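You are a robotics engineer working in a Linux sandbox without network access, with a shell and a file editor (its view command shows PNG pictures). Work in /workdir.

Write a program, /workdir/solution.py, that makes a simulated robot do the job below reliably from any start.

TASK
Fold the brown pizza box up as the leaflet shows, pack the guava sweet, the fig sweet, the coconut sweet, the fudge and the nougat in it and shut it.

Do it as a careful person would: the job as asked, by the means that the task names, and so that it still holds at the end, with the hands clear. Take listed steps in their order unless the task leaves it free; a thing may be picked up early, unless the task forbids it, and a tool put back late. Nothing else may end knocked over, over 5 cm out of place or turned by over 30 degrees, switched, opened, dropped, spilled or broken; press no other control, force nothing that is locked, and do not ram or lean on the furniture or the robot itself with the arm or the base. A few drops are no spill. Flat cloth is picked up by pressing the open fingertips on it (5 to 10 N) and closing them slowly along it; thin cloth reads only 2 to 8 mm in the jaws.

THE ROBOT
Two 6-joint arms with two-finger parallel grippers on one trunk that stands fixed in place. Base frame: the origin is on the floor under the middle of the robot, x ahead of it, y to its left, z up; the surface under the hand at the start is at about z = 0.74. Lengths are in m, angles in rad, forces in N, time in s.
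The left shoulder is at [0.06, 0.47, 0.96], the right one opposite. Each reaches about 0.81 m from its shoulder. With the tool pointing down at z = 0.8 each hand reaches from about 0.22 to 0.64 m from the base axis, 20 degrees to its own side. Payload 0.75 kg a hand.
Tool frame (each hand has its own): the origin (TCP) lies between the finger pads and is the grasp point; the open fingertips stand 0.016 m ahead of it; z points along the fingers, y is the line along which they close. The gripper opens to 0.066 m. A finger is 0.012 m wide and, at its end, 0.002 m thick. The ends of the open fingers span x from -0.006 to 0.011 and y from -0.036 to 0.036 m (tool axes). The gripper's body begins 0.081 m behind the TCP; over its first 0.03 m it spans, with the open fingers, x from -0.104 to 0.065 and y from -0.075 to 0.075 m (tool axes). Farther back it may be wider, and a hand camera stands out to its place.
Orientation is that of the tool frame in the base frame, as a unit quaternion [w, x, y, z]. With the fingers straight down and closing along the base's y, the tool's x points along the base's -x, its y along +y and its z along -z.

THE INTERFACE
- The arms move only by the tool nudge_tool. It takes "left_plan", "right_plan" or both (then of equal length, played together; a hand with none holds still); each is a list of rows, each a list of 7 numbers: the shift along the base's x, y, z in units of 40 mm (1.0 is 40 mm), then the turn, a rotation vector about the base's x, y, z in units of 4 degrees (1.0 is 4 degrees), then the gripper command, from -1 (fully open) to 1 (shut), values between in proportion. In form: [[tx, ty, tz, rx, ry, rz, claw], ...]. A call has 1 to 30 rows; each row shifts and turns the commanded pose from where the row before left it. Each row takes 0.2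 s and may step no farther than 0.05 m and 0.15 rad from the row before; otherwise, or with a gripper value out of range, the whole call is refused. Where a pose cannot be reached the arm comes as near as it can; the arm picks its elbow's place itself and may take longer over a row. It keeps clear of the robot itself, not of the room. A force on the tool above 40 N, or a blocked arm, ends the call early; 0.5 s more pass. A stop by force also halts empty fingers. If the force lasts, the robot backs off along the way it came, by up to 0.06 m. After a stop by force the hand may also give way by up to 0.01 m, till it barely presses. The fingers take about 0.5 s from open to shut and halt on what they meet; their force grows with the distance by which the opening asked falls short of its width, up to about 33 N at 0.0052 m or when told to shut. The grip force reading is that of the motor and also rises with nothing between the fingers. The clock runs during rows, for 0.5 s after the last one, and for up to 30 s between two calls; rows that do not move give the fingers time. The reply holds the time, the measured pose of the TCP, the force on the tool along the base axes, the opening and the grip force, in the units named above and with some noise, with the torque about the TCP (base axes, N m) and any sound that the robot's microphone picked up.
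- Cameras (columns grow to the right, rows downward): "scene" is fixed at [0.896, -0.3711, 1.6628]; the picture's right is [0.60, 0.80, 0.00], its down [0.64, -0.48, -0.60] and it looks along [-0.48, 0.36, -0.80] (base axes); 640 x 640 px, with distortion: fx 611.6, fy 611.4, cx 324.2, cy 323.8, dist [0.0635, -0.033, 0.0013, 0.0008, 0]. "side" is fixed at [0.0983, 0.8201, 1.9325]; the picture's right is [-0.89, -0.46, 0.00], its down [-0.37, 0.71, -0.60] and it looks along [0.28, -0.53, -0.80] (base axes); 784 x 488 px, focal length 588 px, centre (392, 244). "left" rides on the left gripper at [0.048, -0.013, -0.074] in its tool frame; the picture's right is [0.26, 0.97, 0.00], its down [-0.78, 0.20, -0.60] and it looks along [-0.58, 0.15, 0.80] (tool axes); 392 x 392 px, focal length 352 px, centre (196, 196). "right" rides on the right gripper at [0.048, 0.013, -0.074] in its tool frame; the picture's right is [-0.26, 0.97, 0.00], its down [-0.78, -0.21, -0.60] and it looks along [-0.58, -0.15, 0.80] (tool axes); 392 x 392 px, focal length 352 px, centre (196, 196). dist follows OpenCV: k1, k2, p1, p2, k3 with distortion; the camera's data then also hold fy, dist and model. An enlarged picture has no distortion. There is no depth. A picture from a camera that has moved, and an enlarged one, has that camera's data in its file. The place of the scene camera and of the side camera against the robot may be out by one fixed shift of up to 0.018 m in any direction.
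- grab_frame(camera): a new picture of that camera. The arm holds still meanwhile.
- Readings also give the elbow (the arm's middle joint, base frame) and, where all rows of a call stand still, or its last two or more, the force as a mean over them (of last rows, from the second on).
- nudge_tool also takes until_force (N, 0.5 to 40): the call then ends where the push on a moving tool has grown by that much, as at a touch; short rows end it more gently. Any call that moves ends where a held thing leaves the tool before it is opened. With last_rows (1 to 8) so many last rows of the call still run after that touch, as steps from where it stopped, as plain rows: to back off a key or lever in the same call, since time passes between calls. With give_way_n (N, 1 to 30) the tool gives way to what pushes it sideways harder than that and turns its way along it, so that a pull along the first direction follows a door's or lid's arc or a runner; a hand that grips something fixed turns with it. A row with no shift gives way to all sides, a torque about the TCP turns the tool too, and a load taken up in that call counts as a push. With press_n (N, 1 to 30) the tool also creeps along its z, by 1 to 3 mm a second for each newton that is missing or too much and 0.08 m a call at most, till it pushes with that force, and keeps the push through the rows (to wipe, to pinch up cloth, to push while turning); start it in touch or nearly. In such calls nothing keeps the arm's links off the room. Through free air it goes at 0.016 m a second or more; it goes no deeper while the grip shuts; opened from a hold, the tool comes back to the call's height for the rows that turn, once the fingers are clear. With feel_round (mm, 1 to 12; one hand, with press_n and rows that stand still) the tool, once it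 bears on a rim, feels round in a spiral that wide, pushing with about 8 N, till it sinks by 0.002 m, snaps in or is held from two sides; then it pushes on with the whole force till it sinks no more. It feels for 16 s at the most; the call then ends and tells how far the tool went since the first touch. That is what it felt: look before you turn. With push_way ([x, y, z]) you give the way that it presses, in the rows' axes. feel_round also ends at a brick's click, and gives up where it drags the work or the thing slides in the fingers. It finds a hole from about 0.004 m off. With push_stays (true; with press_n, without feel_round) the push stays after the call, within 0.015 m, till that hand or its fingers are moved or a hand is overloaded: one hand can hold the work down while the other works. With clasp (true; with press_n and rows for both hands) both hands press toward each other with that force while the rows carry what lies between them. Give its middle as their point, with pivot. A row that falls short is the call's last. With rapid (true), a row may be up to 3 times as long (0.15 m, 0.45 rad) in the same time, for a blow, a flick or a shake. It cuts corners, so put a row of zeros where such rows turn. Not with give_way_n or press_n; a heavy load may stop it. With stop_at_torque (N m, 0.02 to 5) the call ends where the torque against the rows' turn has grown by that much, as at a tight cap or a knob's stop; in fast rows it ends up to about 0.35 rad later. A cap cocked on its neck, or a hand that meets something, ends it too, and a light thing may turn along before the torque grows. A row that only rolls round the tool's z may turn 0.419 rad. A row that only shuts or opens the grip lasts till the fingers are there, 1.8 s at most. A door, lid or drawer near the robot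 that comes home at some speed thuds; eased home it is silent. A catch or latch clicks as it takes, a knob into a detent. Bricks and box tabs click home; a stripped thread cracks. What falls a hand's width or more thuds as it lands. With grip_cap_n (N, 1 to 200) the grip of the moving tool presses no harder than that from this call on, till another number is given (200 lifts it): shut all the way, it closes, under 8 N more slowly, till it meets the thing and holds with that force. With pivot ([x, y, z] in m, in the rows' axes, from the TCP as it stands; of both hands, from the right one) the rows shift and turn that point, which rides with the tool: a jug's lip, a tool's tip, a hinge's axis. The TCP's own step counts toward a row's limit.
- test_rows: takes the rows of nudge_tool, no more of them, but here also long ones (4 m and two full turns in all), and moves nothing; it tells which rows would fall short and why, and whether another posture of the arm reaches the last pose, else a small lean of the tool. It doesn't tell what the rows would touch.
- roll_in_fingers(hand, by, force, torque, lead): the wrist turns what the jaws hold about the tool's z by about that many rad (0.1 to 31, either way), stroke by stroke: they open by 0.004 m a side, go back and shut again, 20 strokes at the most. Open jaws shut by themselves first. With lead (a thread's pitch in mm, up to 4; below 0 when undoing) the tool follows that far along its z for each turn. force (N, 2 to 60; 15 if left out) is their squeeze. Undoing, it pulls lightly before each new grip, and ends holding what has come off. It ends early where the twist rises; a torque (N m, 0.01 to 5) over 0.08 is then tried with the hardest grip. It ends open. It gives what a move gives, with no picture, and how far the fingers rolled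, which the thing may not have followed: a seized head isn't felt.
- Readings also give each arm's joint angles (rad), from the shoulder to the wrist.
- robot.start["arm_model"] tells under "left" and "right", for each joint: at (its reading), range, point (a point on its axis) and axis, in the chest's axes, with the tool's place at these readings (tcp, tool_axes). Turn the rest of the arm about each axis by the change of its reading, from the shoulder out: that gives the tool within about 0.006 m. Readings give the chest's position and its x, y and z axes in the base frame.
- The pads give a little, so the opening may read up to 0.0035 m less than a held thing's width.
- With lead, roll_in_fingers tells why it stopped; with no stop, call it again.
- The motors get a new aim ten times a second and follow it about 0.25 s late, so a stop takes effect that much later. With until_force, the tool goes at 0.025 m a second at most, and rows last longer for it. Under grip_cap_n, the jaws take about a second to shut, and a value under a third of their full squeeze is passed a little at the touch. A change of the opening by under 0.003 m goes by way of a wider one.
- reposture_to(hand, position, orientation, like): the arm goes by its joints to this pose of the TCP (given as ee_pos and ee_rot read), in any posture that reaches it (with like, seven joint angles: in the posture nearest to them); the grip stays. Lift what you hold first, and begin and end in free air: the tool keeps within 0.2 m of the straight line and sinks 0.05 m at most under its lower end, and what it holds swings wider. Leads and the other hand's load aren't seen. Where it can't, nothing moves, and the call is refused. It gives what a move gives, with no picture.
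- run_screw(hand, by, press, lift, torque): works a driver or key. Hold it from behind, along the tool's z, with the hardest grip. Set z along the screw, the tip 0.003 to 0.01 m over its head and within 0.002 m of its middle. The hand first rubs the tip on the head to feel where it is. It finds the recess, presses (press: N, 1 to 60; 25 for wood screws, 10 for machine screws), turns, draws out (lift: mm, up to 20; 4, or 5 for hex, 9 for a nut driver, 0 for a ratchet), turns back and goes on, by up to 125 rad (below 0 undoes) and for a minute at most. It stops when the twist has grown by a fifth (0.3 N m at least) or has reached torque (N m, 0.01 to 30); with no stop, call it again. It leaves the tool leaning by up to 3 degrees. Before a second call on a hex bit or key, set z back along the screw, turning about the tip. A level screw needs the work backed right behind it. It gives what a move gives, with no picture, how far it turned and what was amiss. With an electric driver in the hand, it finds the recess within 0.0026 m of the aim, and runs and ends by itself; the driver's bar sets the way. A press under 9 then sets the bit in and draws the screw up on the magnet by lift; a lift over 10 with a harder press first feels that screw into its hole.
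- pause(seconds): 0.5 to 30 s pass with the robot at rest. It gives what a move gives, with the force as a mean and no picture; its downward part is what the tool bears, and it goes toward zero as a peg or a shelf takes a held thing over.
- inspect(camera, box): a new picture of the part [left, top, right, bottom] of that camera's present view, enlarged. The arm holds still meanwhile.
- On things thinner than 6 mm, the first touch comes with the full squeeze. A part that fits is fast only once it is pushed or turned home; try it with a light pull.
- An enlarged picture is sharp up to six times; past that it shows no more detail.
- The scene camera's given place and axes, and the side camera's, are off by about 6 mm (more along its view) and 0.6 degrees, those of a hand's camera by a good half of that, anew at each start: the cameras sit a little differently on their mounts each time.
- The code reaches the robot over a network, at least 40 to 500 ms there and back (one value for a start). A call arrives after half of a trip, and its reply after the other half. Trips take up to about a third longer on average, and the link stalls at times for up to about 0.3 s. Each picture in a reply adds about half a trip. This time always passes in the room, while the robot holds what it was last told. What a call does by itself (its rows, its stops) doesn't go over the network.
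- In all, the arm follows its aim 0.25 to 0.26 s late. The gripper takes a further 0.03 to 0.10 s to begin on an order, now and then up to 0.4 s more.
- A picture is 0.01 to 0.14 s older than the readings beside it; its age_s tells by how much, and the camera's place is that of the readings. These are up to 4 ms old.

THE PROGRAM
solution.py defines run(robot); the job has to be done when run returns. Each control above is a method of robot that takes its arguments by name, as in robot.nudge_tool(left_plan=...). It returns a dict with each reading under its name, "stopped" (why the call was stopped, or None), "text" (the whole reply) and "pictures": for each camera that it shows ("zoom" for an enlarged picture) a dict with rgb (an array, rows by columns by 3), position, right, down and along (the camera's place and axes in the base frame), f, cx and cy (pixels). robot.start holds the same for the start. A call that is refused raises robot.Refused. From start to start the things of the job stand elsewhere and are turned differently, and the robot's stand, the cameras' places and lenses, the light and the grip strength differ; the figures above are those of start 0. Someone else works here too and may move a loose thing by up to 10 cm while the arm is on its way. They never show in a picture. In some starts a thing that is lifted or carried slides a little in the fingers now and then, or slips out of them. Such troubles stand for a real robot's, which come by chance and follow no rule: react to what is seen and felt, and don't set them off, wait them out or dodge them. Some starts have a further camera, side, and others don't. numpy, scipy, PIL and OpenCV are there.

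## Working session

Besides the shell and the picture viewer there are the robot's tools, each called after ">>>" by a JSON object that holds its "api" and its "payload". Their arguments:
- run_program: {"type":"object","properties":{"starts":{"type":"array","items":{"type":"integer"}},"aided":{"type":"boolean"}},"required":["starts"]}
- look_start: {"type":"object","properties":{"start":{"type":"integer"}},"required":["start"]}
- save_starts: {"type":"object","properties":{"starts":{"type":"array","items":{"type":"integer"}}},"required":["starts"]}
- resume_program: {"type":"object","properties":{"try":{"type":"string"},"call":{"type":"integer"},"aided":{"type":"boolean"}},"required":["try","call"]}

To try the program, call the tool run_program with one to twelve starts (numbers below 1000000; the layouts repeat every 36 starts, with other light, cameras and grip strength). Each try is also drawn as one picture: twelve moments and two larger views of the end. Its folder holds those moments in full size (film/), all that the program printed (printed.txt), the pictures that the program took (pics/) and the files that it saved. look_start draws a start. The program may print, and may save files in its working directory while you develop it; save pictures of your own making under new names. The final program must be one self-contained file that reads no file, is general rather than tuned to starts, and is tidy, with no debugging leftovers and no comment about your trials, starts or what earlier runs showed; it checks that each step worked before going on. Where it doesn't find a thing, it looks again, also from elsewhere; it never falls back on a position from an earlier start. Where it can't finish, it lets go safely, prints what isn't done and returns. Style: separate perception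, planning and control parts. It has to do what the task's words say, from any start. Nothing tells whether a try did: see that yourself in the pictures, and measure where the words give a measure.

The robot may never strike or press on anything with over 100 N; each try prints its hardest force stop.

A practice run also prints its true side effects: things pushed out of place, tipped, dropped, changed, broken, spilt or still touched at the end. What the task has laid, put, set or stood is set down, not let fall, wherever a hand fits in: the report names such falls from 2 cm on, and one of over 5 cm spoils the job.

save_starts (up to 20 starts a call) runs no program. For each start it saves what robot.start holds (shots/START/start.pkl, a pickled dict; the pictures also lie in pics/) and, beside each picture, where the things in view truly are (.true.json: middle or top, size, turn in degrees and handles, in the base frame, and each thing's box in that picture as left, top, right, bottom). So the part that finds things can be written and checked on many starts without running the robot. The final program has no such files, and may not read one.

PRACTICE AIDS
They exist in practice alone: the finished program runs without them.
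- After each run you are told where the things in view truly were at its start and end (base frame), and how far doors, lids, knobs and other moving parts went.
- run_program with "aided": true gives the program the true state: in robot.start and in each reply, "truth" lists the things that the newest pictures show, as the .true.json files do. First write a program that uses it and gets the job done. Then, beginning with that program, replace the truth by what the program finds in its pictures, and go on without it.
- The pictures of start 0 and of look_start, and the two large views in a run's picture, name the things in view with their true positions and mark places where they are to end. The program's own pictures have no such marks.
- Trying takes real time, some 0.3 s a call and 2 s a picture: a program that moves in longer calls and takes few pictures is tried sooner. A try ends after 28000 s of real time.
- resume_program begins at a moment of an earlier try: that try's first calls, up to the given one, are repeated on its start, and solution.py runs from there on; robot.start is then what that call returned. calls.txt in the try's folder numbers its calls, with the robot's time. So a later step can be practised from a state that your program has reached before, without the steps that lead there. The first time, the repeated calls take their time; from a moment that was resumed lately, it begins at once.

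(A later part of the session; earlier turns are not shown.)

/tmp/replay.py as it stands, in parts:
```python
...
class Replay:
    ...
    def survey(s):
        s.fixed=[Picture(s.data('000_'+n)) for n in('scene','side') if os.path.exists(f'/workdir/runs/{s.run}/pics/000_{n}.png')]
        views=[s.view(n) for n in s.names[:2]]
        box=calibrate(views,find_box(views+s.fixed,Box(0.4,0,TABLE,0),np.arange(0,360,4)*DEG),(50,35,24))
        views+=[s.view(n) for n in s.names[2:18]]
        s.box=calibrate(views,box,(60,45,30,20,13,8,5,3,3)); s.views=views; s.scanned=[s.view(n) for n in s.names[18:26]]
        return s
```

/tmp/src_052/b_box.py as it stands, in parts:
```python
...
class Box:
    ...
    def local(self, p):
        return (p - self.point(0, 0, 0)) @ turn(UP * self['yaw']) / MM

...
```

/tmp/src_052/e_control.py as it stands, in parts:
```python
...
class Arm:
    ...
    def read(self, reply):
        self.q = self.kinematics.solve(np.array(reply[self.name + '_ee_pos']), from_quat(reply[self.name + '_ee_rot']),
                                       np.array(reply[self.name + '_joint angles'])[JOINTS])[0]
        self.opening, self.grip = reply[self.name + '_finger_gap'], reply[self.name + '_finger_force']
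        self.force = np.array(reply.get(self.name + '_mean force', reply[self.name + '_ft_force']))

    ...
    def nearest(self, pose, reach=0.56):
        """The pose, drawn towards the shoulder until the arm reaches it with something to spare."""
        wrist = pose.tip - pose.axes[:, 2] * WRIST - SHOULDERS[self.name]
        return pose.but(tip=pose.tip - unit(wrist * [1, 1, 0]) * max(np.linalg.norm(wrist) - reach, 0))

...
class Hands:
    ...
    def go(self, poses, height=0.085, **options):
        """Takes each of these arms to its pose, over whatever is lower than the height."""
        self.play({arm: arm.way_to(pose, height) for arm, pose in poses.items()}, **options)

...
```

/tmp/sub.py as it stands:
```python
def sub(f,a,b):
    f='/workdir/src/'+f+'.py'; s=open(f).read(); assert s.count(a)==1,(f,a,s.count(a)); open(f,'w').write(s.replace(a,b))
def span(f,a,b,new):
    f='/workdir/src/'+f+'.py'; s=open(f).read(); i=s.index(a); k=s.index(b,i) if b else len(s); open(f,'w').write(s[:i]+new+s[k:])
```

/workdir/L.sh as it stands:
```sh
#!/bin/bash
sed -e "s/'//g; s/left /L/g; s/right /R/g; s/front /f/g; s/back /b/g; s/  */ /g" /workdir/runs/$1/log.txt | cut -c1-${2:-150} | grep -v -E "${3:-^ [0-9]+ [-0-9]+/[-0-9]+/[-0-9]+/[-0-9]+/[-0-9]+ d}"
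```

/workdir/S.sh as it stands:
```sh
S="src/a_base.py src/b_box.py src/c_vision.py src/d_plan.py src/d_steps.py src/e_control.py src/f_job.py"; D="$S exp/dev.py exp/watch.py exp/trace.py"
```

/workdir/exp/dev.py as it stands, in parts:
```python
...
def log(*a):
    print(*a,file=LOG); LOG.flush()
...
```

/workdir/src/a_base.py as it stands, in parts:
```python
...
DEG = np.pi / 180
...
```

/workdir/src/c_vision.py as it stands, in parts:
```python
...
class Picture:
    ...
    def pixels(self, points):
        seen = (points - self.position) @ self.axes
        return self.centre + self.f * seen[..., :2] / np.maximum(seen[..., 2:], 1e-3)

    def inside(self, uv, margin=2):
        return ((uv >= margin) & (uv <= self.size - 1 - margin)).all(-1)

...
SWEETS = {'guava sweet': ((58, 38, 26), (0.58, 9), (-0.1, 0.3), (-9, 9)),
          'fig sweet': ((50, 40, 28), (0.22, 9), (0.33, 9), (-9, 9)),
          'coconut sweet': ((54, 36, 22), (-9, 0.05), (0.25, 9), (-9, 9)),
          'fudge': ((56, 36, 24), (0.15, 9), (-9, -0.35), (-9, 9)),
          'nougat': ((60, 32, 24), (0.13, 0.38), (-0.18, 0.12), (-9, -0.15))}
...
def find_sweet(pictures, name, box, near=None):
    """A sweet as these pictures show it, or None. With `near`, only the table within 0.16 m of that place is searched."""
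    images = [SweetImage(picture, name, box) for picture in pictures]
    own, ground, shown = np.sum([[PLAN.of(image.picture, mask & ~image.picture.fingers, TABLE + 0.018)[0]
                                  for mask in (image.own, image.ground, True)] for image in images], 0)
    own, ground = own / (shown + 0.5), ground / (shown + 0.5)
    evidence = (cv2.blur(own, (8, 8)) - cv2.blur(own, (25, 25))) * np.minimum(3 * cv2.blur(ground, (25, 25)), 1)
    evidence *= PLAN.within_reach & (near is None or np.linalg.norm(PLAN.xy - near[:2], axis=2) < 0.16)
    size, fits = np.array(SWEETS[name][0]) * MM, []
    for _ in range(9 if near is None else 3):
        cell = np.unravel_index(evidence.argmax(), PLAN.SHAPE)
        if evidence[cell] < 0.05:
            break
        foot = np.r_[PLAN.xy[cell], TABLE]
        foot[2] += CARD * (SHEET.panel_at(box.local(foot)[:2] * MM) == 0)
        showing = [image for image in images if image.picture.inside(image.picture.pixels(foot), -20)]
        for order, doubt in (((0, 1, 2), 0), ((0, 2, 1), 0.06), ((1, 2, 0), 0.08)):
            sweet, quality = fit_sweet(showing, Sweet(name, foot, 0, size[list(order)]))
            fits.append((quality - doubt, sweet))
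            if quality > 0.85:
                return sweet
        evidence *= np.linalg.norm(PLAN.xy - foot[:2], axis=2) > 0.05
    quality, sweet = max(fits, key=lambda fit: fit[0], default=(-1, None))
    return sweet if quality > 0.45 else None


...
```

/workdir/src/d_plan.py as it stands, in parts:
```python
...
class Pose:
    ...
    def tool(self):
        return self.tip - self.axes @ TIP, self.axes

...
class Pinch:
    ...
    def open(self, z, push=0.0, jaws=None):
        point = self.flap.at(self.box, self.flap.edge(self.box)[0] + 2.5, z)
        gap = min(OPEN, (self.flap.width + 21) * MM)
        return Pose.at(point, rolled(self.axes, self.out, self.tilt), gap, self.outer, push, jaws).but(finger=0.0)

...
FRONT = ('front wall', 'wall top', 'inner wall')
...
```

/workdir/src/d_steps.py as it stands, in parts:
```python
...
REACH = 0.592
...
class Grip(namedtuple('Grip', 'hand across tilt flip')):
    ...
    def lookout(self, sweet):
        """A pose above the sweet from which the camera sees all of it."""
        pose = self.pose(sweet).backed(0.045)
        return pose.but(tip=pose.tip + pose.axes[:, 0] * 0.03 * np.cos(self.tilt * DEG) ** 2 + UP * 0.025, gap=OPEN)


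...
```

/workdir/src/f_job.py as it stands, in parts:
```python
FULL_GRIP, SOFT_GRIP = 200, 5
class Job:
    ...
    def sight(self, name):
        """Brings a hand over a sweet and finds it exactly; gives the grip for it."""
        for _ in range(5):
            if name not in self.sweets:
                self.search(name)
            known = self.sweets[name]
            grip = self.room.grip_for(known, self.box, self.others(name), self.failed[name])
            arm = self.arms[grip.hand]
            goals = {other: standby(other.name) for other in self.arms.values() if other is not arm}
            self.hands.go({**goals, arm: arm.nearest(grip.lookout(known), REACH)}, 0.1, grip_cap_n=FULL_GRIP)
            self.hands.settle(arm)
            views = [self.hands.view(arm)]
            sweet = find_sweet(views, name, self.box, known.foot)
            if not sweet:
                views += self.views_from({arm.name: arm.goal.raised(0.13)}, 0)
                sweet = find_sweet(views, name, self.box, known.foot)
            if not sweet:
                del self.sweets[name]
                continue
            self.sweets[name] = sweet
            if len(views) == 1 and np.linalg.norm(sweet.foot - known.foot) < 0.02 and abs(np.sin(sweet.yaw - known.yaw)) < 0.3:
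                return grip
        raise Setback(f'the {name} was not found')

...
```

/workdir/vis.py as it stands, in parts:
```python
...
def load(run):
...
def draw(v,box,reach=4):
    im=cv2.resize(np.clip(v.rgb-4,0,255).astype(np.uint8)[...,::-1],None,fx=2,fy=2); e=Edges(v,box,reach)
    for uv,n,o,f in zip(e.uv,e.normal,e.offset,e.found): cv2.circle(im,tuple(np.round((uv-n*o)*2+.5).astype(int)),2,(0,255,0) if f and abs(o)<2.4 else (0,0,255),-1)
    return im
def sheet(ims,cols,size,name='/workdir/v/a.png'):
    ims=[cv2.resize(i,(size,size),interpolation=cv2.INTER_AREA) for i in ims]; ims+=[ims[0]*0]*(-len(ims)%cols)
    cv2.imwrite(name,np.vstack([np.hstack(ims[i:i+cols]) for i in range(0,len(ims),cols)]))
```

View /workdir/v/a.png

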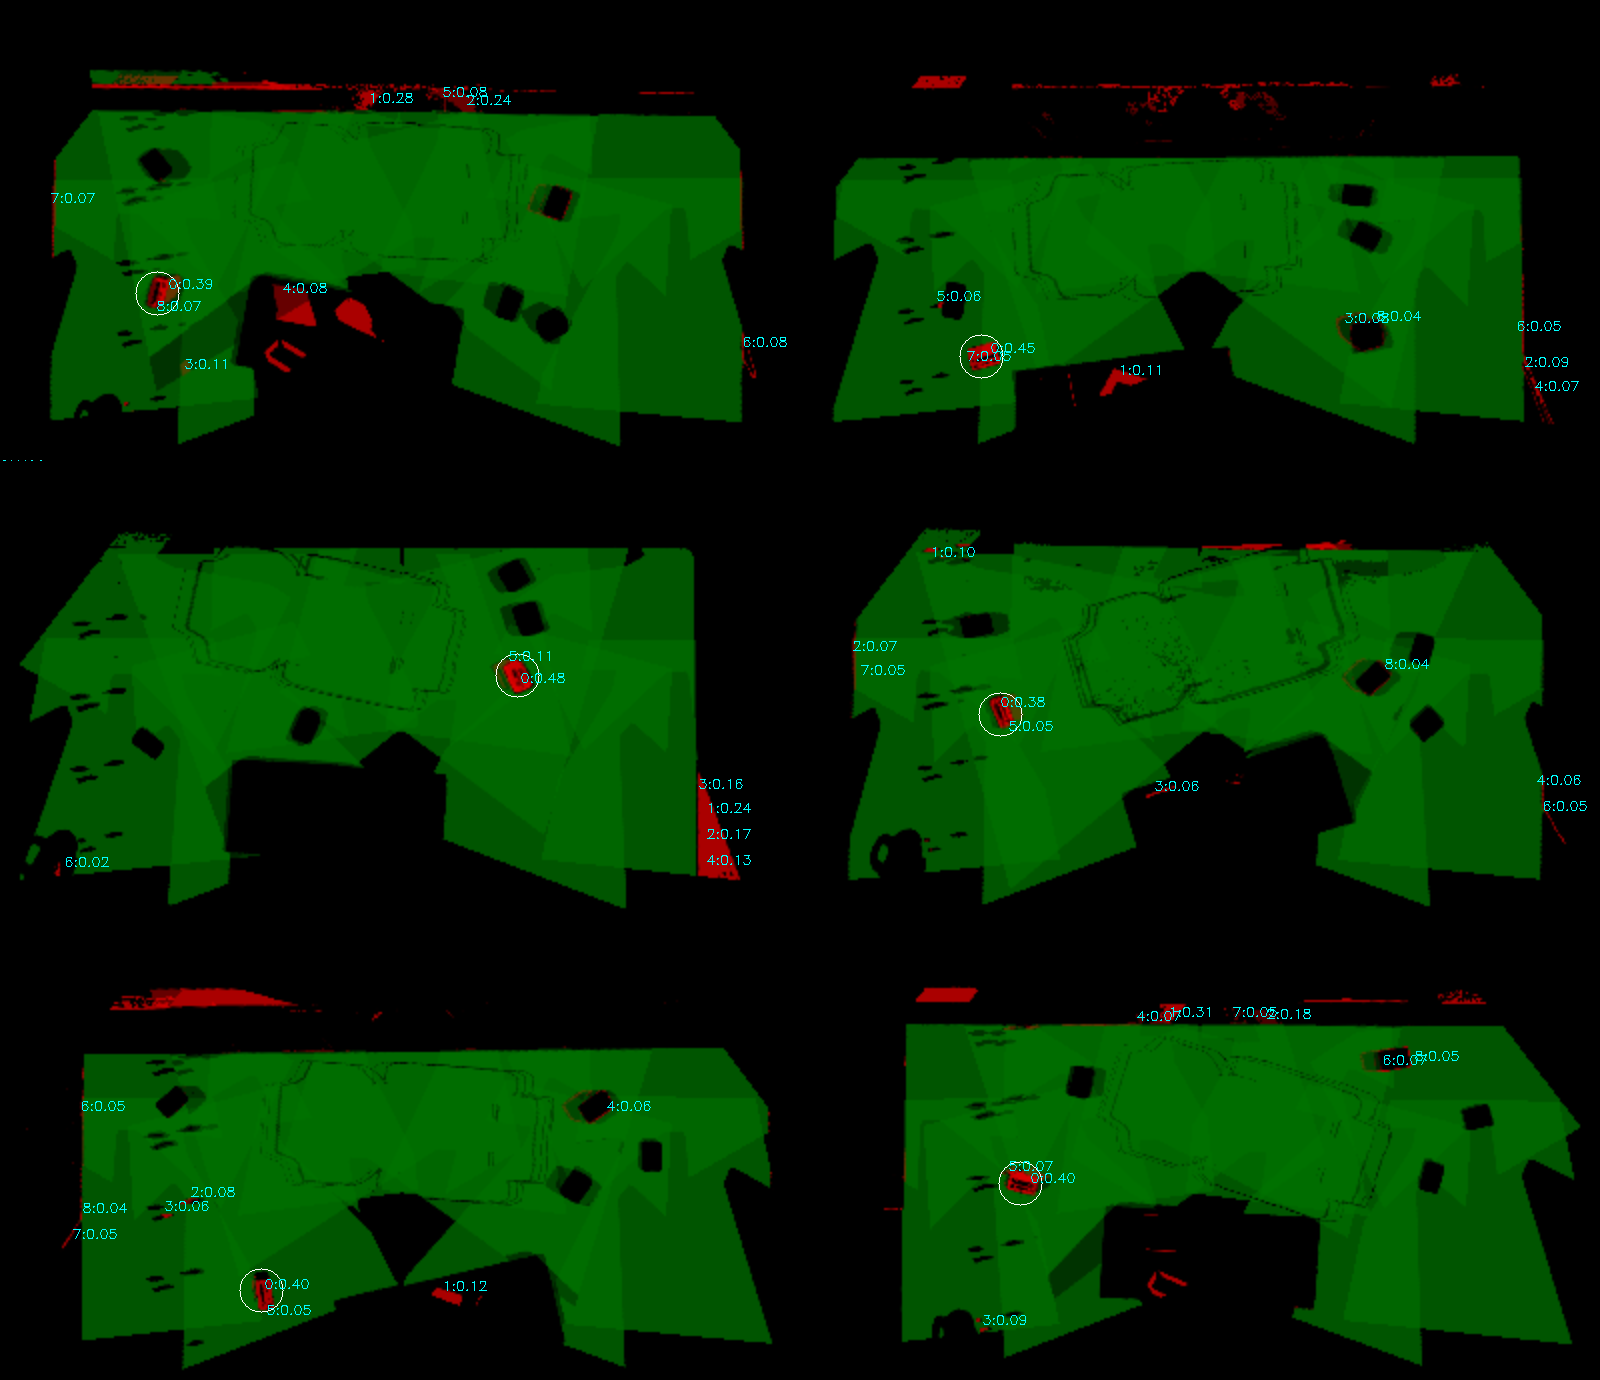

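```bash
cd /workdir; cat > /tmp/ed3.py <<'EOF'
exec(open('/tmp/sub.py').read())
sub('c_vision',"range(9 if near is None else 3)","range(6 if near is None else 3)")
sub('c_vision',"return sweet if quality > 0.45 else None","return sweet if quality > (0.52 if near is None else 0.45) else None")
sub('f_job',"""            self.hands.go({**goals, arm: arm.nearest(grip.lookout(known), REACH)}, 0.1, grip_cap_n=FULL_GRIP)
""","""            try:
                self.hands.go({**goals, arm: arm.nearest(grip.lookout(known), REACH)}, 0.1, grip_cap_n=FULL_GRIP)
            except Short:
                self.failed[name].append(grip)
                del self.sweets[name]
                raise
""")
EOF
python3 /tmp/ed3.py; cat exp/dev.py exp/watch.py exp/trace.py exp/e21.py exp/e27.py; ls runs | tail -40
```

```text
import pickle, copy, re
SEEN=set()
FAKE=False
LOG=open('log.txt','w')
def log(*a):
    print(*a,file=LOG); LOG.flush()
np.set_printoptions(precision=1,suppress=True,linewidth=200)
def freeze(o,memo):
    if id(o) in memo: return memo[id(o)]
    if isinstance(o,Spy): return ('SPY',)
    if isinstance(o,np.ndarray) and o.size>50000: return o
    if type(o).__module__==Spy.__module__ and hasattr(o,'__dict__'):
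        r=memo[id(o)]={'CLASS':type(o).__name__}; r.update({k:freeze(v,memo) for k,v in vars(o).items()}); return r
    if isinstance(o,dict): return {k:freeze(v,memo) for k,v in o.items()}
    if isinstance(o,(list,tuple)): return type(o)(freeze(v,memo) for v in o)
    return copy.deepcopy(o)
def thaw(o,memo,spy):
    if id(o) in memo: return memo[id(o)]
    if isinstance(o,tuple) and len(o)==1 and isinstance(o[0],str) and o[0]=='SPY': return spy
    if isinstance(o,dict) and 'CLASS' in o:
        c=globals()[o['CLASS']]; r=memo[id(o)]=c.__new__(c); r.__dict__.update({k:thaw(v,memo,spy) for k,v in o.items() if k!='CLASS'}); return r
    if isinstance(o,dict): return {k:thaw(v,memo,spy) for k,v in o.items()}
    if isinstance(o,(list,tuple)): return type(o)(thaw(v,memo,spy) for v in o)
    return o
class Spy:
    """counts calls, keeps truth and pictures"""
    def __init__(s,robot):
        s.robot=robot; s.start=robot.start; s.Refused=robot.Refused; s.n=0; s.truth={}; s.fresh={}; s.states={}; s.shots=[]; s.r=robot.start; s.note(robot.start)
        s.cams={k:{a:b for a,b in v.items() if a!='rgb'} for k,v in robot.start.get('pictures',{}).items()}
    def note(s,r):
        for t in r.get('truth',[]): s.truth[t['name'].replace('brown pizza ','').replace('box ','')]=t
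    def __getattr__(s,name):
        def call(**kw):
            r=getattr(s.robot,name)(**kw); s.n+=1; s.note(r)
            if 'left_ee_pos' in r: s.r=r
            for l in r['text'].split('\n'):
                if l.strip() and not l.startswith(('time:','left_','right_','chest ','left joints','right joints')) and name!='test_rows':
                    key=re.sub(r'[-\d.]+','',l)[:60]
                    if not FAKE and any(w in l for w in('sound','click','thud','hear','fell','reach')) or (key not in SEEN and not any(w in l for w in('taken','times; it','stopped in','stops so'))): log('  TEXT #%d'%s.n,l[:200])
                    SEEN.add(key)
            if r.get('stopped'): log('  STOP #%d'%s.n,r['stopped'][11:85])
            if r.get('pictures'): s.shots.append(dict(n=s.n,reply={k:v for k,v in s.r.items() if k not in('pictures','truth','text')},pics={k:dict(v,rgb=cv2.imencode('.png',v['rgb'])[1]) for k,v in r['pictures'].items()},truth=dict(s.truth)))
            return r
        return call
    def tell(s,tag=''):
        b=s.truth.get('box',{'centre':[0,0,0]}); r=s.r
        log(tag,'#%d'%s.n,'t%.0f'%r['time'],np.array(b.get('centre'))*1000,b.get('yaw'),b.get('tilt') or '',{k:v['now'] for k,v in s.truth.items() if abs(v.get('now',0))>1.5},
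            'F',*[np.array(r[h+'_ft_force']) for h in('left','right')],'gap %.1f %.1f'%(r['left_finger_gap']*1000,r['right_finger_gap']*1000))
    def zoom(s,X,half=0.13,cam='scene'):
        p=s.cams[cam]; d=np.array(X)-p['position']; z=d@p['along']
        u=p['cx']+p['f']*(d@p['right'])/z; v=p['cy']+p['f']*(d@p['down'])/z; h=p['f']*half/z
        s.inspect(camera=cam,box=[int(u-h),int(v-h),int(u+h),int(v+h)])
    def mark(s,tag,job):
        s.states[s.n]=dict(job=freeze(job,{}),truth=dict(s.truth),cams=s.cams); log('MARK',tag,s.n)
    def resume(s,run,n):
        st=pickle.load(open('/workdir/runs/%s/state.pkl'%run,'rb'))[n]; s.n=n; s.truth=st['truth']; s.cams=st['cams']; return thaw(st['job'],{},s)
    def save(s):
        pickle.dump(s.states,open('state.pkl','wb')); pickle.dump(s.shots,open('shots.pkl','wb'))
def run(robot):
    global SPY
    SPY=Spy(robot)
    try: main(SPY)
    finally: SPY.save()


def ang(name): return SPY.truth.get(name,{'now':0})['now']
def angs(*names): return '/'.join('%.0f'%ang(n) for n in names)
def short(n): return ''.join(w[0] for w in n.split()).upper() if ' ' in n else n
OFFSET=np.zeros(2)
def box_line(j):
    T=SPY.truth.get('box'); b=j.box
    if T is None or FAKE: return 'at %.0f,%.0f,%.0f'%(b['x']*1000,b['y']*1000,b['yaw']/DEG)
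    e=(np.array([b['x'],b['y']])-T['centre'][:2]-OFFSET)*1000
    return 'at %.0f,%.0f,%.0f err %.0f,%.0f,%.0f'%(b['x']*1000,b['y']*1000,b['yaw']/DEG,*e,(b['yaw']/DEG-T['yaw']+180)%360-180)
def hinges(j,names): return ' '.join('%s %.0f(%.0f)'%(short(n),j.box[n]/DEG,ang(n)) for n in names)
def wrap(cls,name,after):
    f=getattr(cls,name)
    def g(s,*a,**k):
        r=f(s,*a,**k); after(s,r,*a,**k); return r
    setattr(cls,name,g)
def stamp(): return '#%d t%.0f'%(SPY.n,SPY.r['time'])
def keep(j,tag,n):
    for sh in [x for x in SPY.shots if set(x['pics'])&{'left','right'}][-n:]: sh.update(box=j.box.values,prior=j.box.values,tag=tag,cal={k:a.calibration.values for k,a in j.arms.items()})
_view=Hands.view
def view(s,arm):
    v=_view(s,arm); global LAST; LAST=(LAST+[v])[-2:]
    if JOB.box is not None: keep(JOB,'view',1)
    return v
LAST=[]; Hands.view=view
def after_overview(j,r,step,choices=()):
    if SPY.r['time']>LIMIT: raise Unfinished('too long')
    if isinstance(step,ShutLid): lid_line(j,'seen')
    keep(j,'overview',2); log(' ov',stamp(),box_line(j),'sh%.2f'%share(LAST,j.box),hinges(j,dict.fromkeys(n for w in choices for n in w[0])))
def after_look(j,r,arm,choices=(),higher=0):
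    keep(j,'look',2 if higher else 1)
    if choices: log('  look',hinges(j,dict.fromkeys(n for w in choices for n in w[0])))
def sweet_line(s):
    T=SPY.truth.get(s.name); t='%s %.0f,%.0f,%.0f h%.0f'%(s.name[:3],*s.foot[:2]*1000,s.yaw/DEG%180,s.size[2]*1000)
    return t+(' err %.0f,%.0f,%.0f'%(*(s.foot[:2]-T['centre'][:2]-OFFSET)*1000,(s.yaw/DEG-T['yaw']+90)%180-90) if T and not FAKE else '')
def after_survey(j,r):
    global OFFSET
    log('SURVEY',stamp(),box_line(j))
    if 'box' in SPY.truth: OFFSET=np.array([j.box['x'],j.box['y']])-SPY.truth['box']['centre'][:2]
    log('  ',' | '.join(map(sweet_line,j.sweets.values()))); SPY.mark('survey',j)
wrap(Job,'overview',after_overview); wrap(Job,'look',after_look); wrap(Job,'survey',after_survey)
wrap(Job,'perform',lambda j,r,steps: (SPY.mark(type(steps[0]).__name__[:4]+' '+steps[0].name,j)))
wrap(Job,'pack',lambda j,r,steps: SPY.mark('packed',j))
wrap(Job,'drag',lambda j,r,goal,**k: log(' drag to',box_line(j)))
wrap(Job,'sight',lambda j,g,name: log(' sight',stamp(),sweet_line(j.sweets[name]),g.hand[0],g.across,g.tilt,'flip'*g.flip))
wrap(Job,'carry',lambda j,r,name,g,p: log(' put',sweet_line(j.sweets[name]),'unseen' if j.sweets[name] is p else 'off %.0f'%(np.linalg.norm(j.sweets[name].foot-p.foot)*1000)))
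wrap(Job,'search',lambda j,r,name: log(' searched',sweet_line(j.sweets[name])))
wrap(Job,'roll_front',lambda j,r,s: log(' rolled',angs(*FRONT)))
def attempt(s,work):
    try: work(); return True
    except Setback as e:
        import traceback; log(' SETBACK',stamp(),str(e)[:60],[f.name for f in traceback.extract_tb(e.__traceback__)][2:-2])
        if FAKE and not isinstance(e,Slip): SPY.bad=getattr(SPY,'__dict__').get('bad',0)+1
        s.hands.regain(0.04); return False
Job.attempt=attempt
def guarded(f):
    def main(robot):
        try: f(robot)
        except Exception as e:
            import traceback; log('CRASH',repr(e)[:200],[(f.name,f.lineno) for f in traceback.extract_tb(e.__traceback__)][-5:])
            if FAKE: raise
    return main
def resume(robot,run,n):
    global JOB,OFFSET
    JOB=j=robot.resume(run,n); j.arms=j.hands.arms; T=robot.truth.get('box')
    if T: OFFSET=np.array([j.box['x'],j.box['y']])-T['centre'][:2]
    return j
LIMIT=1450
def lid_line(j,tag):
    if FAKE: return
    SPY.zoom(j.box.point(0,20,50),0.2); T=SPY.truth
    log('  LID',tag,stamp(),angs('back wall','lid','lid flap','left lid wing','right lid wing'),'lid@',j.box.local(np.array(T['lid']['centre'])+np.r_[OFFSET,0]).round()[1:],box_line(j),'fl%.0f'%(j.box['lid flap']/DEG))
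for n in('swing_lid','tuck_flap','press_lid','lift_lid','hold_ajar'): wrap(Job,n,lambda j,r,s,n=n: lid_line(j,n[:5]))
_play=Hands.play
def play(s,paths,*a,**k):
    _play(s,paths,*a,**k)
    import sys; f=sys._getframe(1); names=(f.f_code.co_name,f.f_back.f_code.co_name)
    if not FAKE and 'tuck_flap' in names and names[0] not in('settle',): log('   tuck',SPY.n,angs('back wall','lid','lid flap'),'y%.0f'%(JOB.box.local(np.array(SPY.truth['box']['centre'])+np.r_[OFFSET,0])[1]),*[JOB.box.local(x.pose().tip).round()[1:] for x in paths])
Hands.play=play
def auto(robot,cands):
    cam=list(robot.start['pictures'])[0]; p=np.array(robot.start['pictures'][cam]['position'])
    for run,n in cands:
        for s in pickle.load(open('/workdir/runs/%s/shots.pkl'%run,'rb')):
            if s['n']==n and cam in s['pics'] and np.abs(np.array(s['pics'][cam]['position'])-p).max()<1e-3: log('RESUME',run,n); return run,resume(robot,run,n)
    if FAKE: return cands[0][0],resume(robot,*cands[0])
def tips(a):
    p=a.pose(); return [JOB.box.local(p.tip+p.axes[:,1]*f*p.gap/2).round(1) for f in(-1,1)]
TRACE={}
_send=Hands.send
def send(s,plans,**k):
    import traceback
    names=[f.name for f in traceback.extract_stack()]; hit=[n for n in TRACE if n in names and 'settle' not in names and 'go' not in names and 'hold' not in names]
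    try: _send(s,plans,**k)
    finally:
        if hit and not FAKE:
            T=SPY.truth['box']; d=JOB.box.local(np.array(T['centre'])+np.r_[OFFSET,0])[:2].round(1)
            for a in list(plans)[-1:]: log('   ',SPY.n,angs(*TRACE[hit[0]]),'d',d,'g%.1f'%(a.opening*1000),'f%.0f'%a.grip,*tips(a),'F',(a.force@turn(UP*JOB.box['yaw'])).round())
Hands.send=send
_tuck_path=tuck_path
def tuck_path(box,hand):
    log('   ajar',box_line(JOB),hinges(JOB,('back wall','lid','lid flap')),'sh%.2f'%share(LAST[-1:],box)); keep(JOB,'ajar',1); return _tuck_path(box,hand)
_rolling=Pinch.rolling
def rolling(s,gap,last,push):
    if not FAKE: log('   roll F%.0f push %.0f'%(max(np.linalg.norm(a.force) for a in JOB.arms.values()),push))
    return _rolling(s,gap,last,push)
Pinch.rolling=rolling
_measured=Job.measured
def measured(j,views,choices=()):
    b=_measured(j,views,choices)
    if len(views)==1: keep(j,'sentry',1); log('   sentry',SPY.n,(j.box.local(b.point(0,0,0))[:2]).round(1),'%.1f'%((b['yaw']-j.box['yaw'])/DEG),'sh %.2f/%.2f'%(share(views,b),share(views,j.box)))
    return b
Job.measured=measured
def send(s,plans,**k):
    import traceback
    names=[f.name for f in traceback.extract_stack()]
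    if 'catch_ears' in names and CHUNK and not FAKE:
        count=max(len(r) for r in plans.values()); cuts=[0]+[c for c in (range(count-CHUNK*3,count,CHUNK)) if c>0]+[count]
        for i,e in zip(cuts,cuts[1:]):
            try: _send(s,{a:r[i:e] or [[0.0]*6+r[-1][6:]] for a,r in plans.items()},**k)
            finally: line(e)
    else:
        try: _send(s,plans,**k)
        finally:
            if 'roll_front' in names and not FAKE and not set(names)&{'lift_edge','hold','settle','go'}: line(names[names.index('roll_front')+1][:5])
def line(i):
    T=SPY.truth['box']; d=JOB.box.local(np.array(T['centre'])+np.r_[OFFSET,0])[:2].round(1); f,r=(JOB.arms[h] for h in hands_for(JOB.box)); R=turn(UP*JOB.box['yaw'])
    log('   ',SPY.n,i,angs(*FRONT,'left side','right side','left front ear','right front ear'),'d',d,'g%.1f'%(f.opening*1000),*[t[1:] for t in tips(f)],'F',(f.force@R).round(),'dz%.1f'%((f.pose().tip-f.goal.tip)[2]*1000))
Hands.send=send
CHUNK=0
@guarded
def main(robot):
    global JOB
    JOB=Job(robot)
    try: JOB.run()
    except (Unfinished,Setback) as e: log('STOPPED',repr(e))
    JOB.clear_hands(); log('END',stamp(),JOB.left_to_do())
TRACE['fold_flap']=('left side','right side','left lid wing','right lid wing','lid flap')
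033_start45
033_start48
033_start58
033_start65
033_start66
034_start45
035_start36
036_start45
037_start36
038_start36
039_start101
039_start81
039_start84
039_start94
040_start39
040_start49
040_start53
040_start57
041_start53
042_start53
043_start53
044_start53
045_start43
045_start50
045_start52
045_start62
046_start50
047_start50
048_start50
049_start50
050_start50
051_start50
052_start109
052_start133
052_start135
052_start140
054_start119
054_start133
054_start140
054_start142
```

```bash
cd /workdir; cat > /tmp/b3.py <<'EOF'
"""close-up detections: every recorded view that shows a sweet well"""
exec(open('/workdir/vis.py').read())
import sys
f0=fit_sweet; REC=[]
def fit_sweet(images,start):
    s,q=f0(images,start); REC.append((s,q)); return s,q
for run in sys.argv[1:]:
    G=load(run); st=pickle.load(open(f'/workdir/runs/{run}/state.pkl','rb')); s0=st[min(st)]; off=np.array([s0['job']['box']['values'][k] for k in 'xy'])-s0['truth']['box']['centre'][:2]
    out=[]
    for g in G:
        if g['tag']!='view' or g['n']<=min(st): continue
        for v in g['views']:
            for name in SWEETS:
                T=g['truth'].get(name)
                if not T: continue
                p=np.array(T['centre'])+np.r_[off,0]
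                if np.linalg.norm(v.position-p)<0.24 and v.inside(v.pixels(p),90):
                    REC.clear(); s=find_sweet([v],name,g['box'],p+[0.02,0.01,0])
                    out.append('%s%s %s'%('' if s and np.linalg.norm(s.foot[:2]-p[:2])<0.012 else '**#%d '%v.n,name[:3],'%.2f'%max(q for _,q in REC) if REC else '-'))
    print(run,' | '.join(out),flush=True)
EOF
(python3 /tmp/b3.py 054_start140 045_start43 045_start52 > /tmp/o0.txt 2>&1 & python3 /tmp/b3.py 054_start142 054_start133 045_start62 > /tmp/o1.txt 2>&1; wait); cat /tmp/o0.txt /tmp/o1.txt; cat > /tmp/b4.py <<'EOF'
exec(open('/tmp/replay.py').read())
for run in('052_start133','052_start135'):
    r=Replay(run).survey()
    for n in SWEETS:
        s=find_sweet(r.scanned+r.views[:2],n,r.box); print(run,n,s and (s.foot*1000).round())
EOF
python3 /tmp/b4.py
```

```text
054_start140 **#355 nou -1.00 | gua 0.91 | gua 0.93 | fig 0.94 | fig 0.93 | coc 0.95 | fig 0.87 | coc 0.90 | fud 0.82 | **#441 fud 0.37 | nou 0.83 | nou 0.82 | fud 0.60 | **#469 nou 0.38
045_start43 fud 0.93 | fud 0.93 | nou 0.78 | gua 0.92 | gua 0.92 | fig 0.94 | fig 0.93 | coc 0.93 | coc 0.95 | fig 0.85 | coc 0.86 | fud 0.92 | fud 0.85 | **#451 nou 0.79 | fud 0.82 | nou 0.74
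045_start52 fig 0.80 | gua 0.88 | gua 0.92 | gua 0.92 | gua 0.89 | fig 0.94 | fig 0.93 | coc 0.95 | fig 0.84 | coc 0.83 | fud 0.93 | fud 0.91 | nou 0.84 | fud 0.91 | nou 0.76
054_start142 fud 0.93 | fud 0.84 | gua 0.92 | gua 0.89 | gua 0.94 | coc 0.94 | gua 0.94 | fig 0.95 | fig 0.94 | coc 0.95 | fig 0.90 | coc 0.94 | fud 0.84 | fud 0.92 | nou 0.77 | fud 0.91 | nou 0.80
054_start133 fud 0.94 | fud 0.90 | gua 0.90 | gua 0.89 | gua 0.90 | gua 0.92 | fig 0.93 | fig 0.92 | coc 0.96 | coc 0.94 | coc 0.93 | fig 0.89 | coc 0.89 | fud 0.91 | fud 0.90
045_start62 coc 0.94 | coc 0.96 | gua 0.93 | coc 0.86 | gua 0.92 | fig 0.95 | fig 0.96 | fig 0.95 | coc 0.95 | fig 0.87 | coc 0.92 | fud 0.93 | fud 0.95 | nou 0.82 | fud 0.94 | nou 0.81
052_start133 guava sweet [279. 562. 740.]
052_start133 fig sweet [475. 470. 740.]
052_start133 coconut sweet [238. 457. 740.]
052_start133 fudge [ 456. -257.  740.]
052_start133 nougat [ 298. -287.  740.]
052_start135 guava sweet [401. 414. 740.]
052_start135 fig sweet [552. 356. 740.]
052_start135 coconut sweet [678. 358. 740.]
052_start135 fudge [ 471. -368.  740.]
052_start135 nougat [ 660. -322.  740.]
```

```bash
cd /workdir; cat > /tmp/b5.py <<'EOF'
exec(open('/workdir/vis.py').read())
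ims=[]
for run,ns in (('054_start140',(355,441,469)),('045_start43',(451,))):
    for g in load(run):
        for v in g['views']:
            if v.n in ns: ims.append(draw(v,g['box']))
sheet(ims,4,450)
EOF
python3 /tmp/b5.py; ./L.sh 054_start140 170 | grep -n -A32 "MARK Fold lid flap"
```

```text
74:MARK Fold lid flap 373
75- drag to at 358,30,180 err -0,2,-3
76- ov #381 t853 at 361,28,182 err 0,-4,-1 sh0.52 
77- sight #383 t859 gua 435,343,133 h26 err 4,-4,-1 l 1 0 
78- sentry 389 [ 0.1 -4.4] 0.1 sh 0.50/0.45
79- put gua 319,70,2 h26 err 0,-1,-1 unseen
80- sight #397 t889 fig 526,450,133 h28 err 5,-5,-1 l 1 0 
81- sentry 402 [ 0.2 -4.7] 0.1 sh 0.47/0.36
82- put fig 401,73,2 h28 err -2,-2,-1 unseen
83- sight #412 t920 coc 378,441,163 h22 err 6,-2,-2 l 1 0 
84- sentry 418 [ 1. -4.9] 0.3 sh 0.49/0.41
85- put coc 362,24,2 h22 err 2,-1,-1 unseen
86- sight #428 t955 fud 330,-450,103 h24 err -8,-0,-0 r 1 0 
87- sentry 435 [-0.7 -1.7] -0.0 sh 0.57/0.52
88- put fud 404,-23,2 h24 err -2,-1,-1 unseen
89- sight #445 t988 nou 502,-399,22 h24 err -7,-1,-2 r 1 0 
90- STOP #449 row 8 (Rhand): the held thing Lthe tool; the commanded pose is no
91- SETBACK #449 t998 stopped in row 8 (Rhand): the held thing Lthe tool; [pack_one, g, carry, put, follow_box, go, play, play, send]
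92- sight #459 t1013 nou 503,-396,20 h24 err -6,-1,-1 r 1 0 
93- sentry 464 [-1.1 -0.6] -0.1 sh 0.58/0.59
94- put nou 322,-26,2 h24 err -2,1,-1 unseen
95- ov #472 t1040 at 362,30,182 err 0,-2,-1 sh0.55 
96-MARK packed 472
97- LID lift_ #481 t1066 0/-1/56/101/97 lid@ [228. 39.] at 362,27,182 err 0,-4,-1 fl58
98- LID seen #485 t1070 0/-1/56/101/97 lid@ [232. 39.] at 362,32,182 err 1,1,-1 fl58
99- ov #485 t1070 at 362,32,182 err 1,1,-1 sh0.46 BW 5(0) lid 15(-1) LF 58(56)
100- LID swing #492 t1101 0/28/56/101/97 lid@ [162. 119.] at 362,32,182 err 1,-0,-1 fl58
101- LID seen #502 t1132 0/28/56/101/97 lid@ [157. 119.] at 363,27,181 err 2,-5,-2 fl58
102- ov #502 t1132 at 363,27,181 err 2,-5,-2 sh0.41 BW 50(0) lid 20(28) LF 58(56)
103- LID hold_ #511 t1176 90/60/56/101/97 lid@ [14. 94.] at 363,27,181 err 1,-3,-2 fl58
104- tuck 512 90/60/56 y-3 [-127. 179.]
105- ajar at 361,29,182 err -1,-1,-1 BW 91(90) lid 60(60) LF 55(56) sh0.60
106- tuck 514 90/60/56 y-1 [-85. 166.]
```

View /workdir/v/a.png

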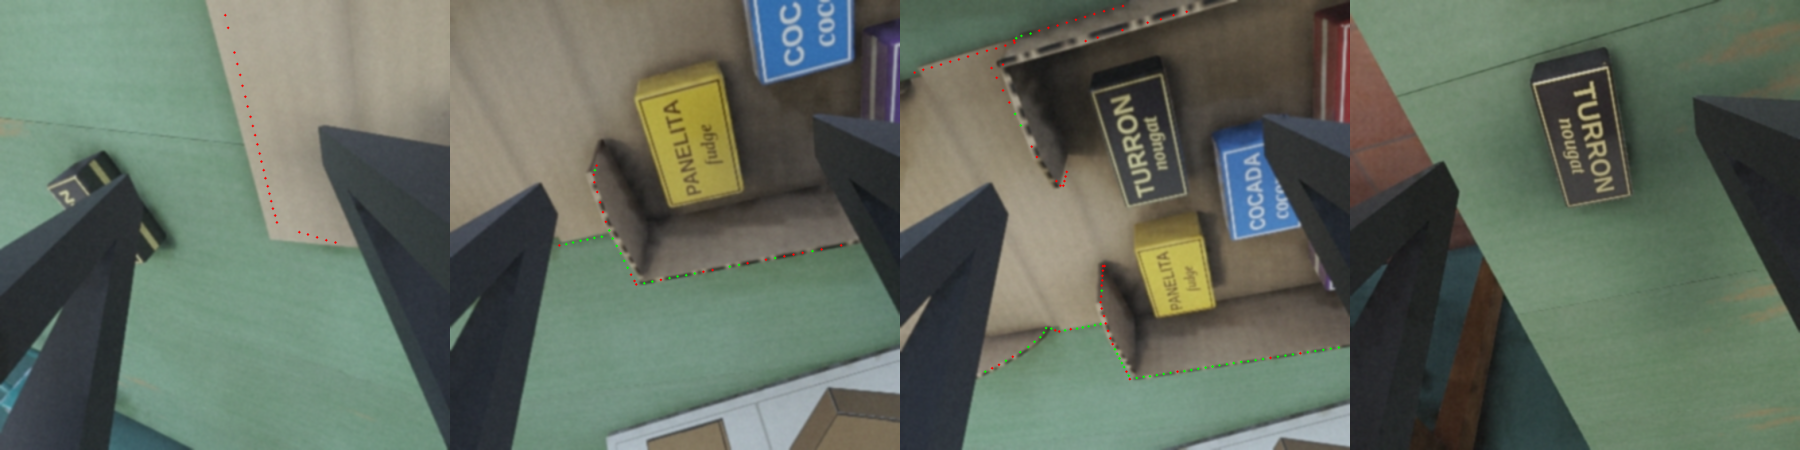

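```bash
cd /workdir; cat > /tmp/c1.py <<'EOF'
exec(open('/workdir/vis.py').read())
import sys
RUNS='032_start0 032_start22 032_start30 032_start9 033_start36 033_start45 033_start48 033_start58 033_start65 033_start66 039_start101 039_start81 039_start84 039_start94 040_start39 040_start49 040_start53 040_start57 045_start43 045_start50 045_start52 045_start62 054_start119 054_start133 054_start140 054_start142'.split()
DATA={}
for run in RUNS[int(sys.argv[1])::2]:
    st=pickle.load(open(f'/workdir/runs/{run}/state.pkl','rb')); s0=st[min(st)]; off=np.array([s0['job']['box']['values'][k] for k in 'xy'])-s0['truth']['box']['centre'][:2]
    marks=[(l.split()[1:-1],int(l.split()[-1])) for l in open(f'/workdir/runs/{run}/log.txt') if l.startswith('MARK')]
    ears=[n for m,n in marks if m[0]=='Tuck']
    if len(ears)<4: continue
    a=[n for m,n in marks if m[0]=='True'][:2]; a=max(a+ears); b=min([n for m,n in marks if m[0]=='Roll']+[a+200])
    G=load(run); i0=max(i for i,g in enumerate(G) if g['n']<=a and g['tag']=='overview')
    G=[g for g in G[i0:] if g['n']<=b]
    DATA[run]=(off,G)
    for g in G:
        T=g['truth']; d=g['box'].local(np.array(T['box']['centre'])+np.r_[off,0])[:2]
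        v=g['views'][0]; tip=g['box'].local(v.tool[0])
        print(run,g['n'],g['tag'][:4],len(g['views']),'tcp',tip.round(),'d',d.round(1),'yaw %.1f'%((g['box']['yaw']/DEG-T['box']['yaw']+180)%360-180),'/'.join('%.0f(%.0f)'%(g['box'][n]/DEG,T.get(n,{'now':0})['now']) for n in FRONT))
EOF
(python3 /tmp/c1.py 0 > /tmp/o0.txt 2>&1 & python3 /tmp/c1.py 1 > /tmp/o1.txt 2>&1; wait); cat /tmp/o0.txt /tmp/o1.txt | grep -E "^05|^045" | cut -c1-120 | head -150
```

```text
045_start43 191 over 2 tcp [  28. -197.  173.] d [0.4 0.8] yaw 0.5 0(0)/0(1)/0(0)
045_start43 194 look 1 tcp [  -4. -167.   25.] d [-1.1  0.7] yaw 0.3 0(0)/0(1)/0(0)
045_start43 203 look 1 tcp [  -3. -157.   77.] d [-0.7  1.3] yaw 0.2 0(-0)/0(1)/10(9)
045_start43 205 look 1 tcp [  -1. -159.  141.] d [-0.7  1.3] yaw 0.2 0(-0)/0(1)/10(9)
045_start43 208 look 1 tcp [  36. -351.  131.] d [1.2 0.5] yaw 0.3 0(0)/0(1)/9(9)
045_start43 218 over 2 tcp [  32. -244.  171.] d [0.7 1. ] yaw 1.2 49(50)/35(32)/18(12)
045_start43 221 over 2 tcp [  34. -203.  169.] d [ 1.2 -0. ] yaw 1.2 49(50)/35(32)/18(12)
045_start43 224 over 2 tcp [  34. -202.  170.] d [1.5 0. ] yaw 1.2 49(50)/35(32)/18(12)
045_start43 227 view 1 tcp [ 29. 411.  95.] d [1.5 0. ] yaw 1.2 49(50)/35(32)/18(12)
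045_start43 237 view 1 tcp [ -5. 579. 114.] d [1.5 0. ] yaw 1.2 49(50)/35(32)/18(12)
045_start43 240 over 2 tcp [  32. -200.  169.] d [1.3 0.9] yaw 1.1 49(50)/35(32)/18(12)
045_start43 243 look 1 tcp [  37. -357.  130.] d [ 2.6 -5.7] yaw 0.8 49(50)/35(32)/18(12)
045_start43 258 look 1 tcp [ -5. -83.  80.] d [ 1.3 -0.3] yaw 0.9 90(90)/90(80)/90(99)
045_start43 262 over 2 tcp [  32. -200.  170.] d [ 1.1 -0.3] yaw 1.1 90(89)/85(91)/94(88)
045_start52 171 over 2 tcp [  31. -200.  171.] d [-0.1 -0.3] yaw -0.8 0(0)/0(1)/0(-0)
045_start52 174 look 1 tcp [  -4. -166.   24.] d [-0.6  0.6] yaw -0.7 0(0)/0(1)/0(-0)
045_start52 181 look 1 tcp [  -0. -171.   63.] d [-1.   0.1] yaw -1.1 0(-0)/0(1)/10(9)
045_start52 183 look 1 tcp [  -1. -170.  133.] d [-1.   0.1] yaw -1.1 0(-0)/0(1)/10(9)
045_start52 186 look 1 tcp [  35. -354.  132.] d [ 0.1 -1.8] yaw -1.1 0(0)/0(1)/9(9)
045_start52 204 look 1 tcp [ -2. -88.  79.] d [-0.1 -1. ] yaw -1.3 90(90)/90(80)/90(99)
045_start52 208 over 2 tcp [  31. -201.  171.] d [-1.6 -1. ] yaw -1.1 89(89)/85(88)/94(91)
054_start119 239 over 2 tcp [  33. -204.  175.] d [ 0.8 -2.7] yaw 0.0 0(0)/0(0)/0(0)
054_start119 243 look 1 tcp [  -2. -165.   25.] d [ 3.3 -0.1] yaw 0.4 0(0)/0(0)/0(0)
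054_start119 248 look 1 tcp [  -2. -170.   60.] d [ 3.4 -0.4] yaw 0.3 0(-0)/0(0)/-1(-0)
054_start119 250 look 1 tcp [  -2. -171.  130.] d [ 3.4 -0.4] yaw 0.3 0(-0)/0(0)/-1(-0)
054_start119 253 look 1 tcp [  -2. -166.   24.] d [ 4.7 -0.1] yaw 0.4 0(-0)/0(0)/-1(-0)
054_start119 260 look 1 tcp [  -2. -171.   60.] d [ 2.9 -0.6] yaw 0.3 0(-0)/0(0)/7(8)
054_start119 262 look 1 tcp [  -7. -171.  134.] d [ 2.9 -0.6] yaw 0.3 0(-0)/0(0)/7(8)
054_start119 266 look 1 tcp [  -3. -166.   25.] d [ 4.1 -0.5] yaw 0.4 0(-0)/0(0)/7(8)
054_start119 275 look 1 tcp [  -4. -159.   80.] d [ 2.3 -0. ] yaw 0.1 0(-0)/0(1)/16(14)
054_start119 277 look 1 tcp [  -2. -159.  142.] d [ 2.3 -0. ] yaw 0.1 0(-0)/0(1)/16(14)
054_start119 280 look 1 tcp [  36. -355.  130.] d [ 2.  -2.8] yaw -0.2 0(0)/0(1)/14(14)
054_start119 284 look 1 tcp [  -3. -210.   28.] d [ 3. -2.] yaw -0.2 0(0)/0(1)/14(14)
054_start119 296 over 2 tcp [  33. -226.  171.] d [0.3 0.4] yaw -0.6 50(49)/22(30)/62(33)
054_start119 299 over 2 tcp [  32. -204.  169.] d [ 0.1 -2. ] yaw -0.6 50(49)/22(30)/62(33)
054_start119 303 look 1 tcp [-92. -43.  77.] d [-0.2 -3.2] yaw -0.6 50(49)/22(30)/62(33)
054_start119 311 over 2 tcp [  30. -202.  170.] d [ 0.4 -2.5] yaw -0.6 50(49)/22(30)/62(33)
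054_start119 314 over 2 tcp [  31. -200.  170.] d [ 0.5 -2.4] yaw -0.6 50(49)/22(30)/62(33)
054_start119 317 look 1 tcp [  35. -361.  127.] d [  1.6 -11.1] yaw -0.7 50(49)/22(30)/62(33)
054_start119 320 look 1 tcp [  -3. -217.   35.] d [  1.6 -11.1] yaw -0.7 50(49)/22(30)/62(33)
054_start119 337 over 2 tcp [  28. -196.  171.] d [ 0.  -2.3] yaw 0.1 50(51)/51(40)/62(67)
054_start119 340 over 2 tcp [  35. -202.  172.] d [ 0.3 -2.3] yaw -0.0 50(51)/51(40)/62(67)
054_start119 343 over 2 tcp [  33. -203.  173.] d [ 0.4 -2.4] yaw -0.0 50(51)/51(40)/62(67)
054_start119 346 look 1 tcp [  39. -360.  131.] d [ 1.6 -8.5] yaw -0.1 50(51)/51(40)/62(67)
054_start119 349 look 1 tcp [   5. -183.   64.] d [  6.  -10.1] yaw -1.1 50(51)/51(40)/62(67)
054_start119 356 over 2 tcp [  26. -193.  171.] d [ 0.5 -2.5] yaw -0.6 50(52)/51(38)/62(70)
054_start119 359 over 2 tcp [  32. -200.  171.] d [ 0.5 -2.4] yaw -0.6 50(52)/51(38)/62(70)
054_start119 362 over 2 tcp [  32. -200.  171.] d [ 0.6 -2.6] yaw -0.6 50(52)/51(38)/62(70)
054_start119 365 look 1 tcp [  35. -363.  130.] d [  2.2 -12.1] yaw -0.7 50(51)/51(38)/62(70)
054_start119 368 look 1 tcp [  -4. -217.   36.] d [  2.2 -12.1] yaw -0.7 50(51)/51(38)/62(70)
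054_start119 375 over 2 tcp [  30. -210.  170.] d [ 1.2 -2.4] yaw -0.7 51(52)/51(38)/62(69)
054_start119 378 over 2 tcp [  34. -202.  169.] d [ 0.9 -2. ] yaw -0.7 51(52)/51(38)/62(69)
054_start119 381 over 2 tcp [  34. -202.  170.] d [ 1.1 -2.3] yaw -0.7 51(52)/51(38)/62(69)
054_start119 384 look 1 tcp [  33. -359.  131.] d [ 2.2 -9.2] yaw -0.7 51(52)/51(38)/62(69)
054_start119 386 look 1 tcp [  -4. -216.   35.] d [ 2.2 -9.2] yaw -0.7 51(52)/51(38)/62(69)
054_start119 393 over 2 tcp [  32. -212.  172.] d [ 0.3 -2. ] yaw 0.1 51(52)/50(38)/61(68)
054_start119 396 over 2 tcp [  33. -201.  171.] d [ 0.2 -1.5] yaw 0.1 51(52)/50(38)/61(68)
054_start119 399 over 2 tcp [  32. -200.  171.] d [ 0.4 -1.6] yaw 0.1 51(52)/50(38)/61(68)
054_start119 402 look 1 tcp [  34. -359.  129.] d [  1.4 -10.1] yaw 0.1 51(52)/50(38)/61(68)
054_start119 404 look 1 tcp [  -4. -215.   35.] d [  1.4 -10.1] yaw 0.1 51(52)/50(38)/61(68)
054_start119 413 over 2 tcp [  35. -192.  169.] d [ 1.1 -0.5] yaw -0.2 45(41)/30(56)/66(45)
054_start119 416 over 2 tcp [  35. -200.  170.] d [ 1.7 -0.3] yaw -0.3 45(41)/30(56)/66(45)
054_start119 419 over 2 tcp [  34. -202.  171.] d [ 1.4 -0.2] yaw -0.2 45(41)/30(56)/66(45)
054_start119 422 look 1 tcp [  37. -355.  131.] d [ 2.1 -3.1] yaw -0.1 45(41)/30(56)/66(45)
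054_start119 425 look 1 tcp [  -4. -216.   35.] d [ 2.1 -3.1] yaw -0.1 45(41)/30(56)/66(45)
054_start119 432 over 2 tcp [  32. -200.  170.] d [ 1. -1.] yaw -0.5 52(52)/56(56)/36(39)
054_start140 180 over 2 tcp [  32. -203.  172.] d [-1.  -1.1] yaw -0.4 0(0)/0(1)/0(-0)
054_start140 183 look 1 tcp [  -3. -167.   26.] d [-1.4 -0.4] yaw -0.3 0(0)/0(1)/0(-0)
054_start140 190 look 1 tcp [  -2. -174.   63.] d [-0.9 -0.2] yaw -0.4 0(-0)/0(1)/8(8)
054_start140 192 look 1 tcp [  -3. -173.  136.] d [-0.9 -0.2] yaw -0.4 0(-0)/0(1)/8(8)
054_start140 195 look 1 tcp [  -5. -166.   25.] d [-1.7 -0.3] yaw -0.4 0(-0)/0(1)/8(8)
054_start140 202 look 1 tcp [  -5. -169.   62.] d [-0.7 -0.2] yaw -1.0 0(-0)/0(1)/15(15)
054_start140 204 look 1 tcp [  -5. -168.  135.] d [-0.7 -0.2] yaw -1.0 0(-0)/0(1)/15(15)
054_start140 207 look 1 tcp [  34. -354.  130.] d [ 0.2 -0.9] yaw -1.0 0(0)/0(1)/15(15)
054_start140 210 look 1 tcp [  -2. -211.   29.] d [ 0.2 -1.2] yaw -1.0 0(0)/0(1)/15(15)
054_start140 226 look 1 tcp [ -8. -89.  81.] d [-1.8 -1.6] yaw -0.2 90(90)/90(82)/90(97)
054_start140 230 over 2 tcp [  34. -199.  170.] d [-1.1 -1.2] yaw -0.7 89(89)/85(90)/94(90)bash: 13243 Killed                     python3 /tmp/c1.py 1 > /tmp/o1.txt 2>&1
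```

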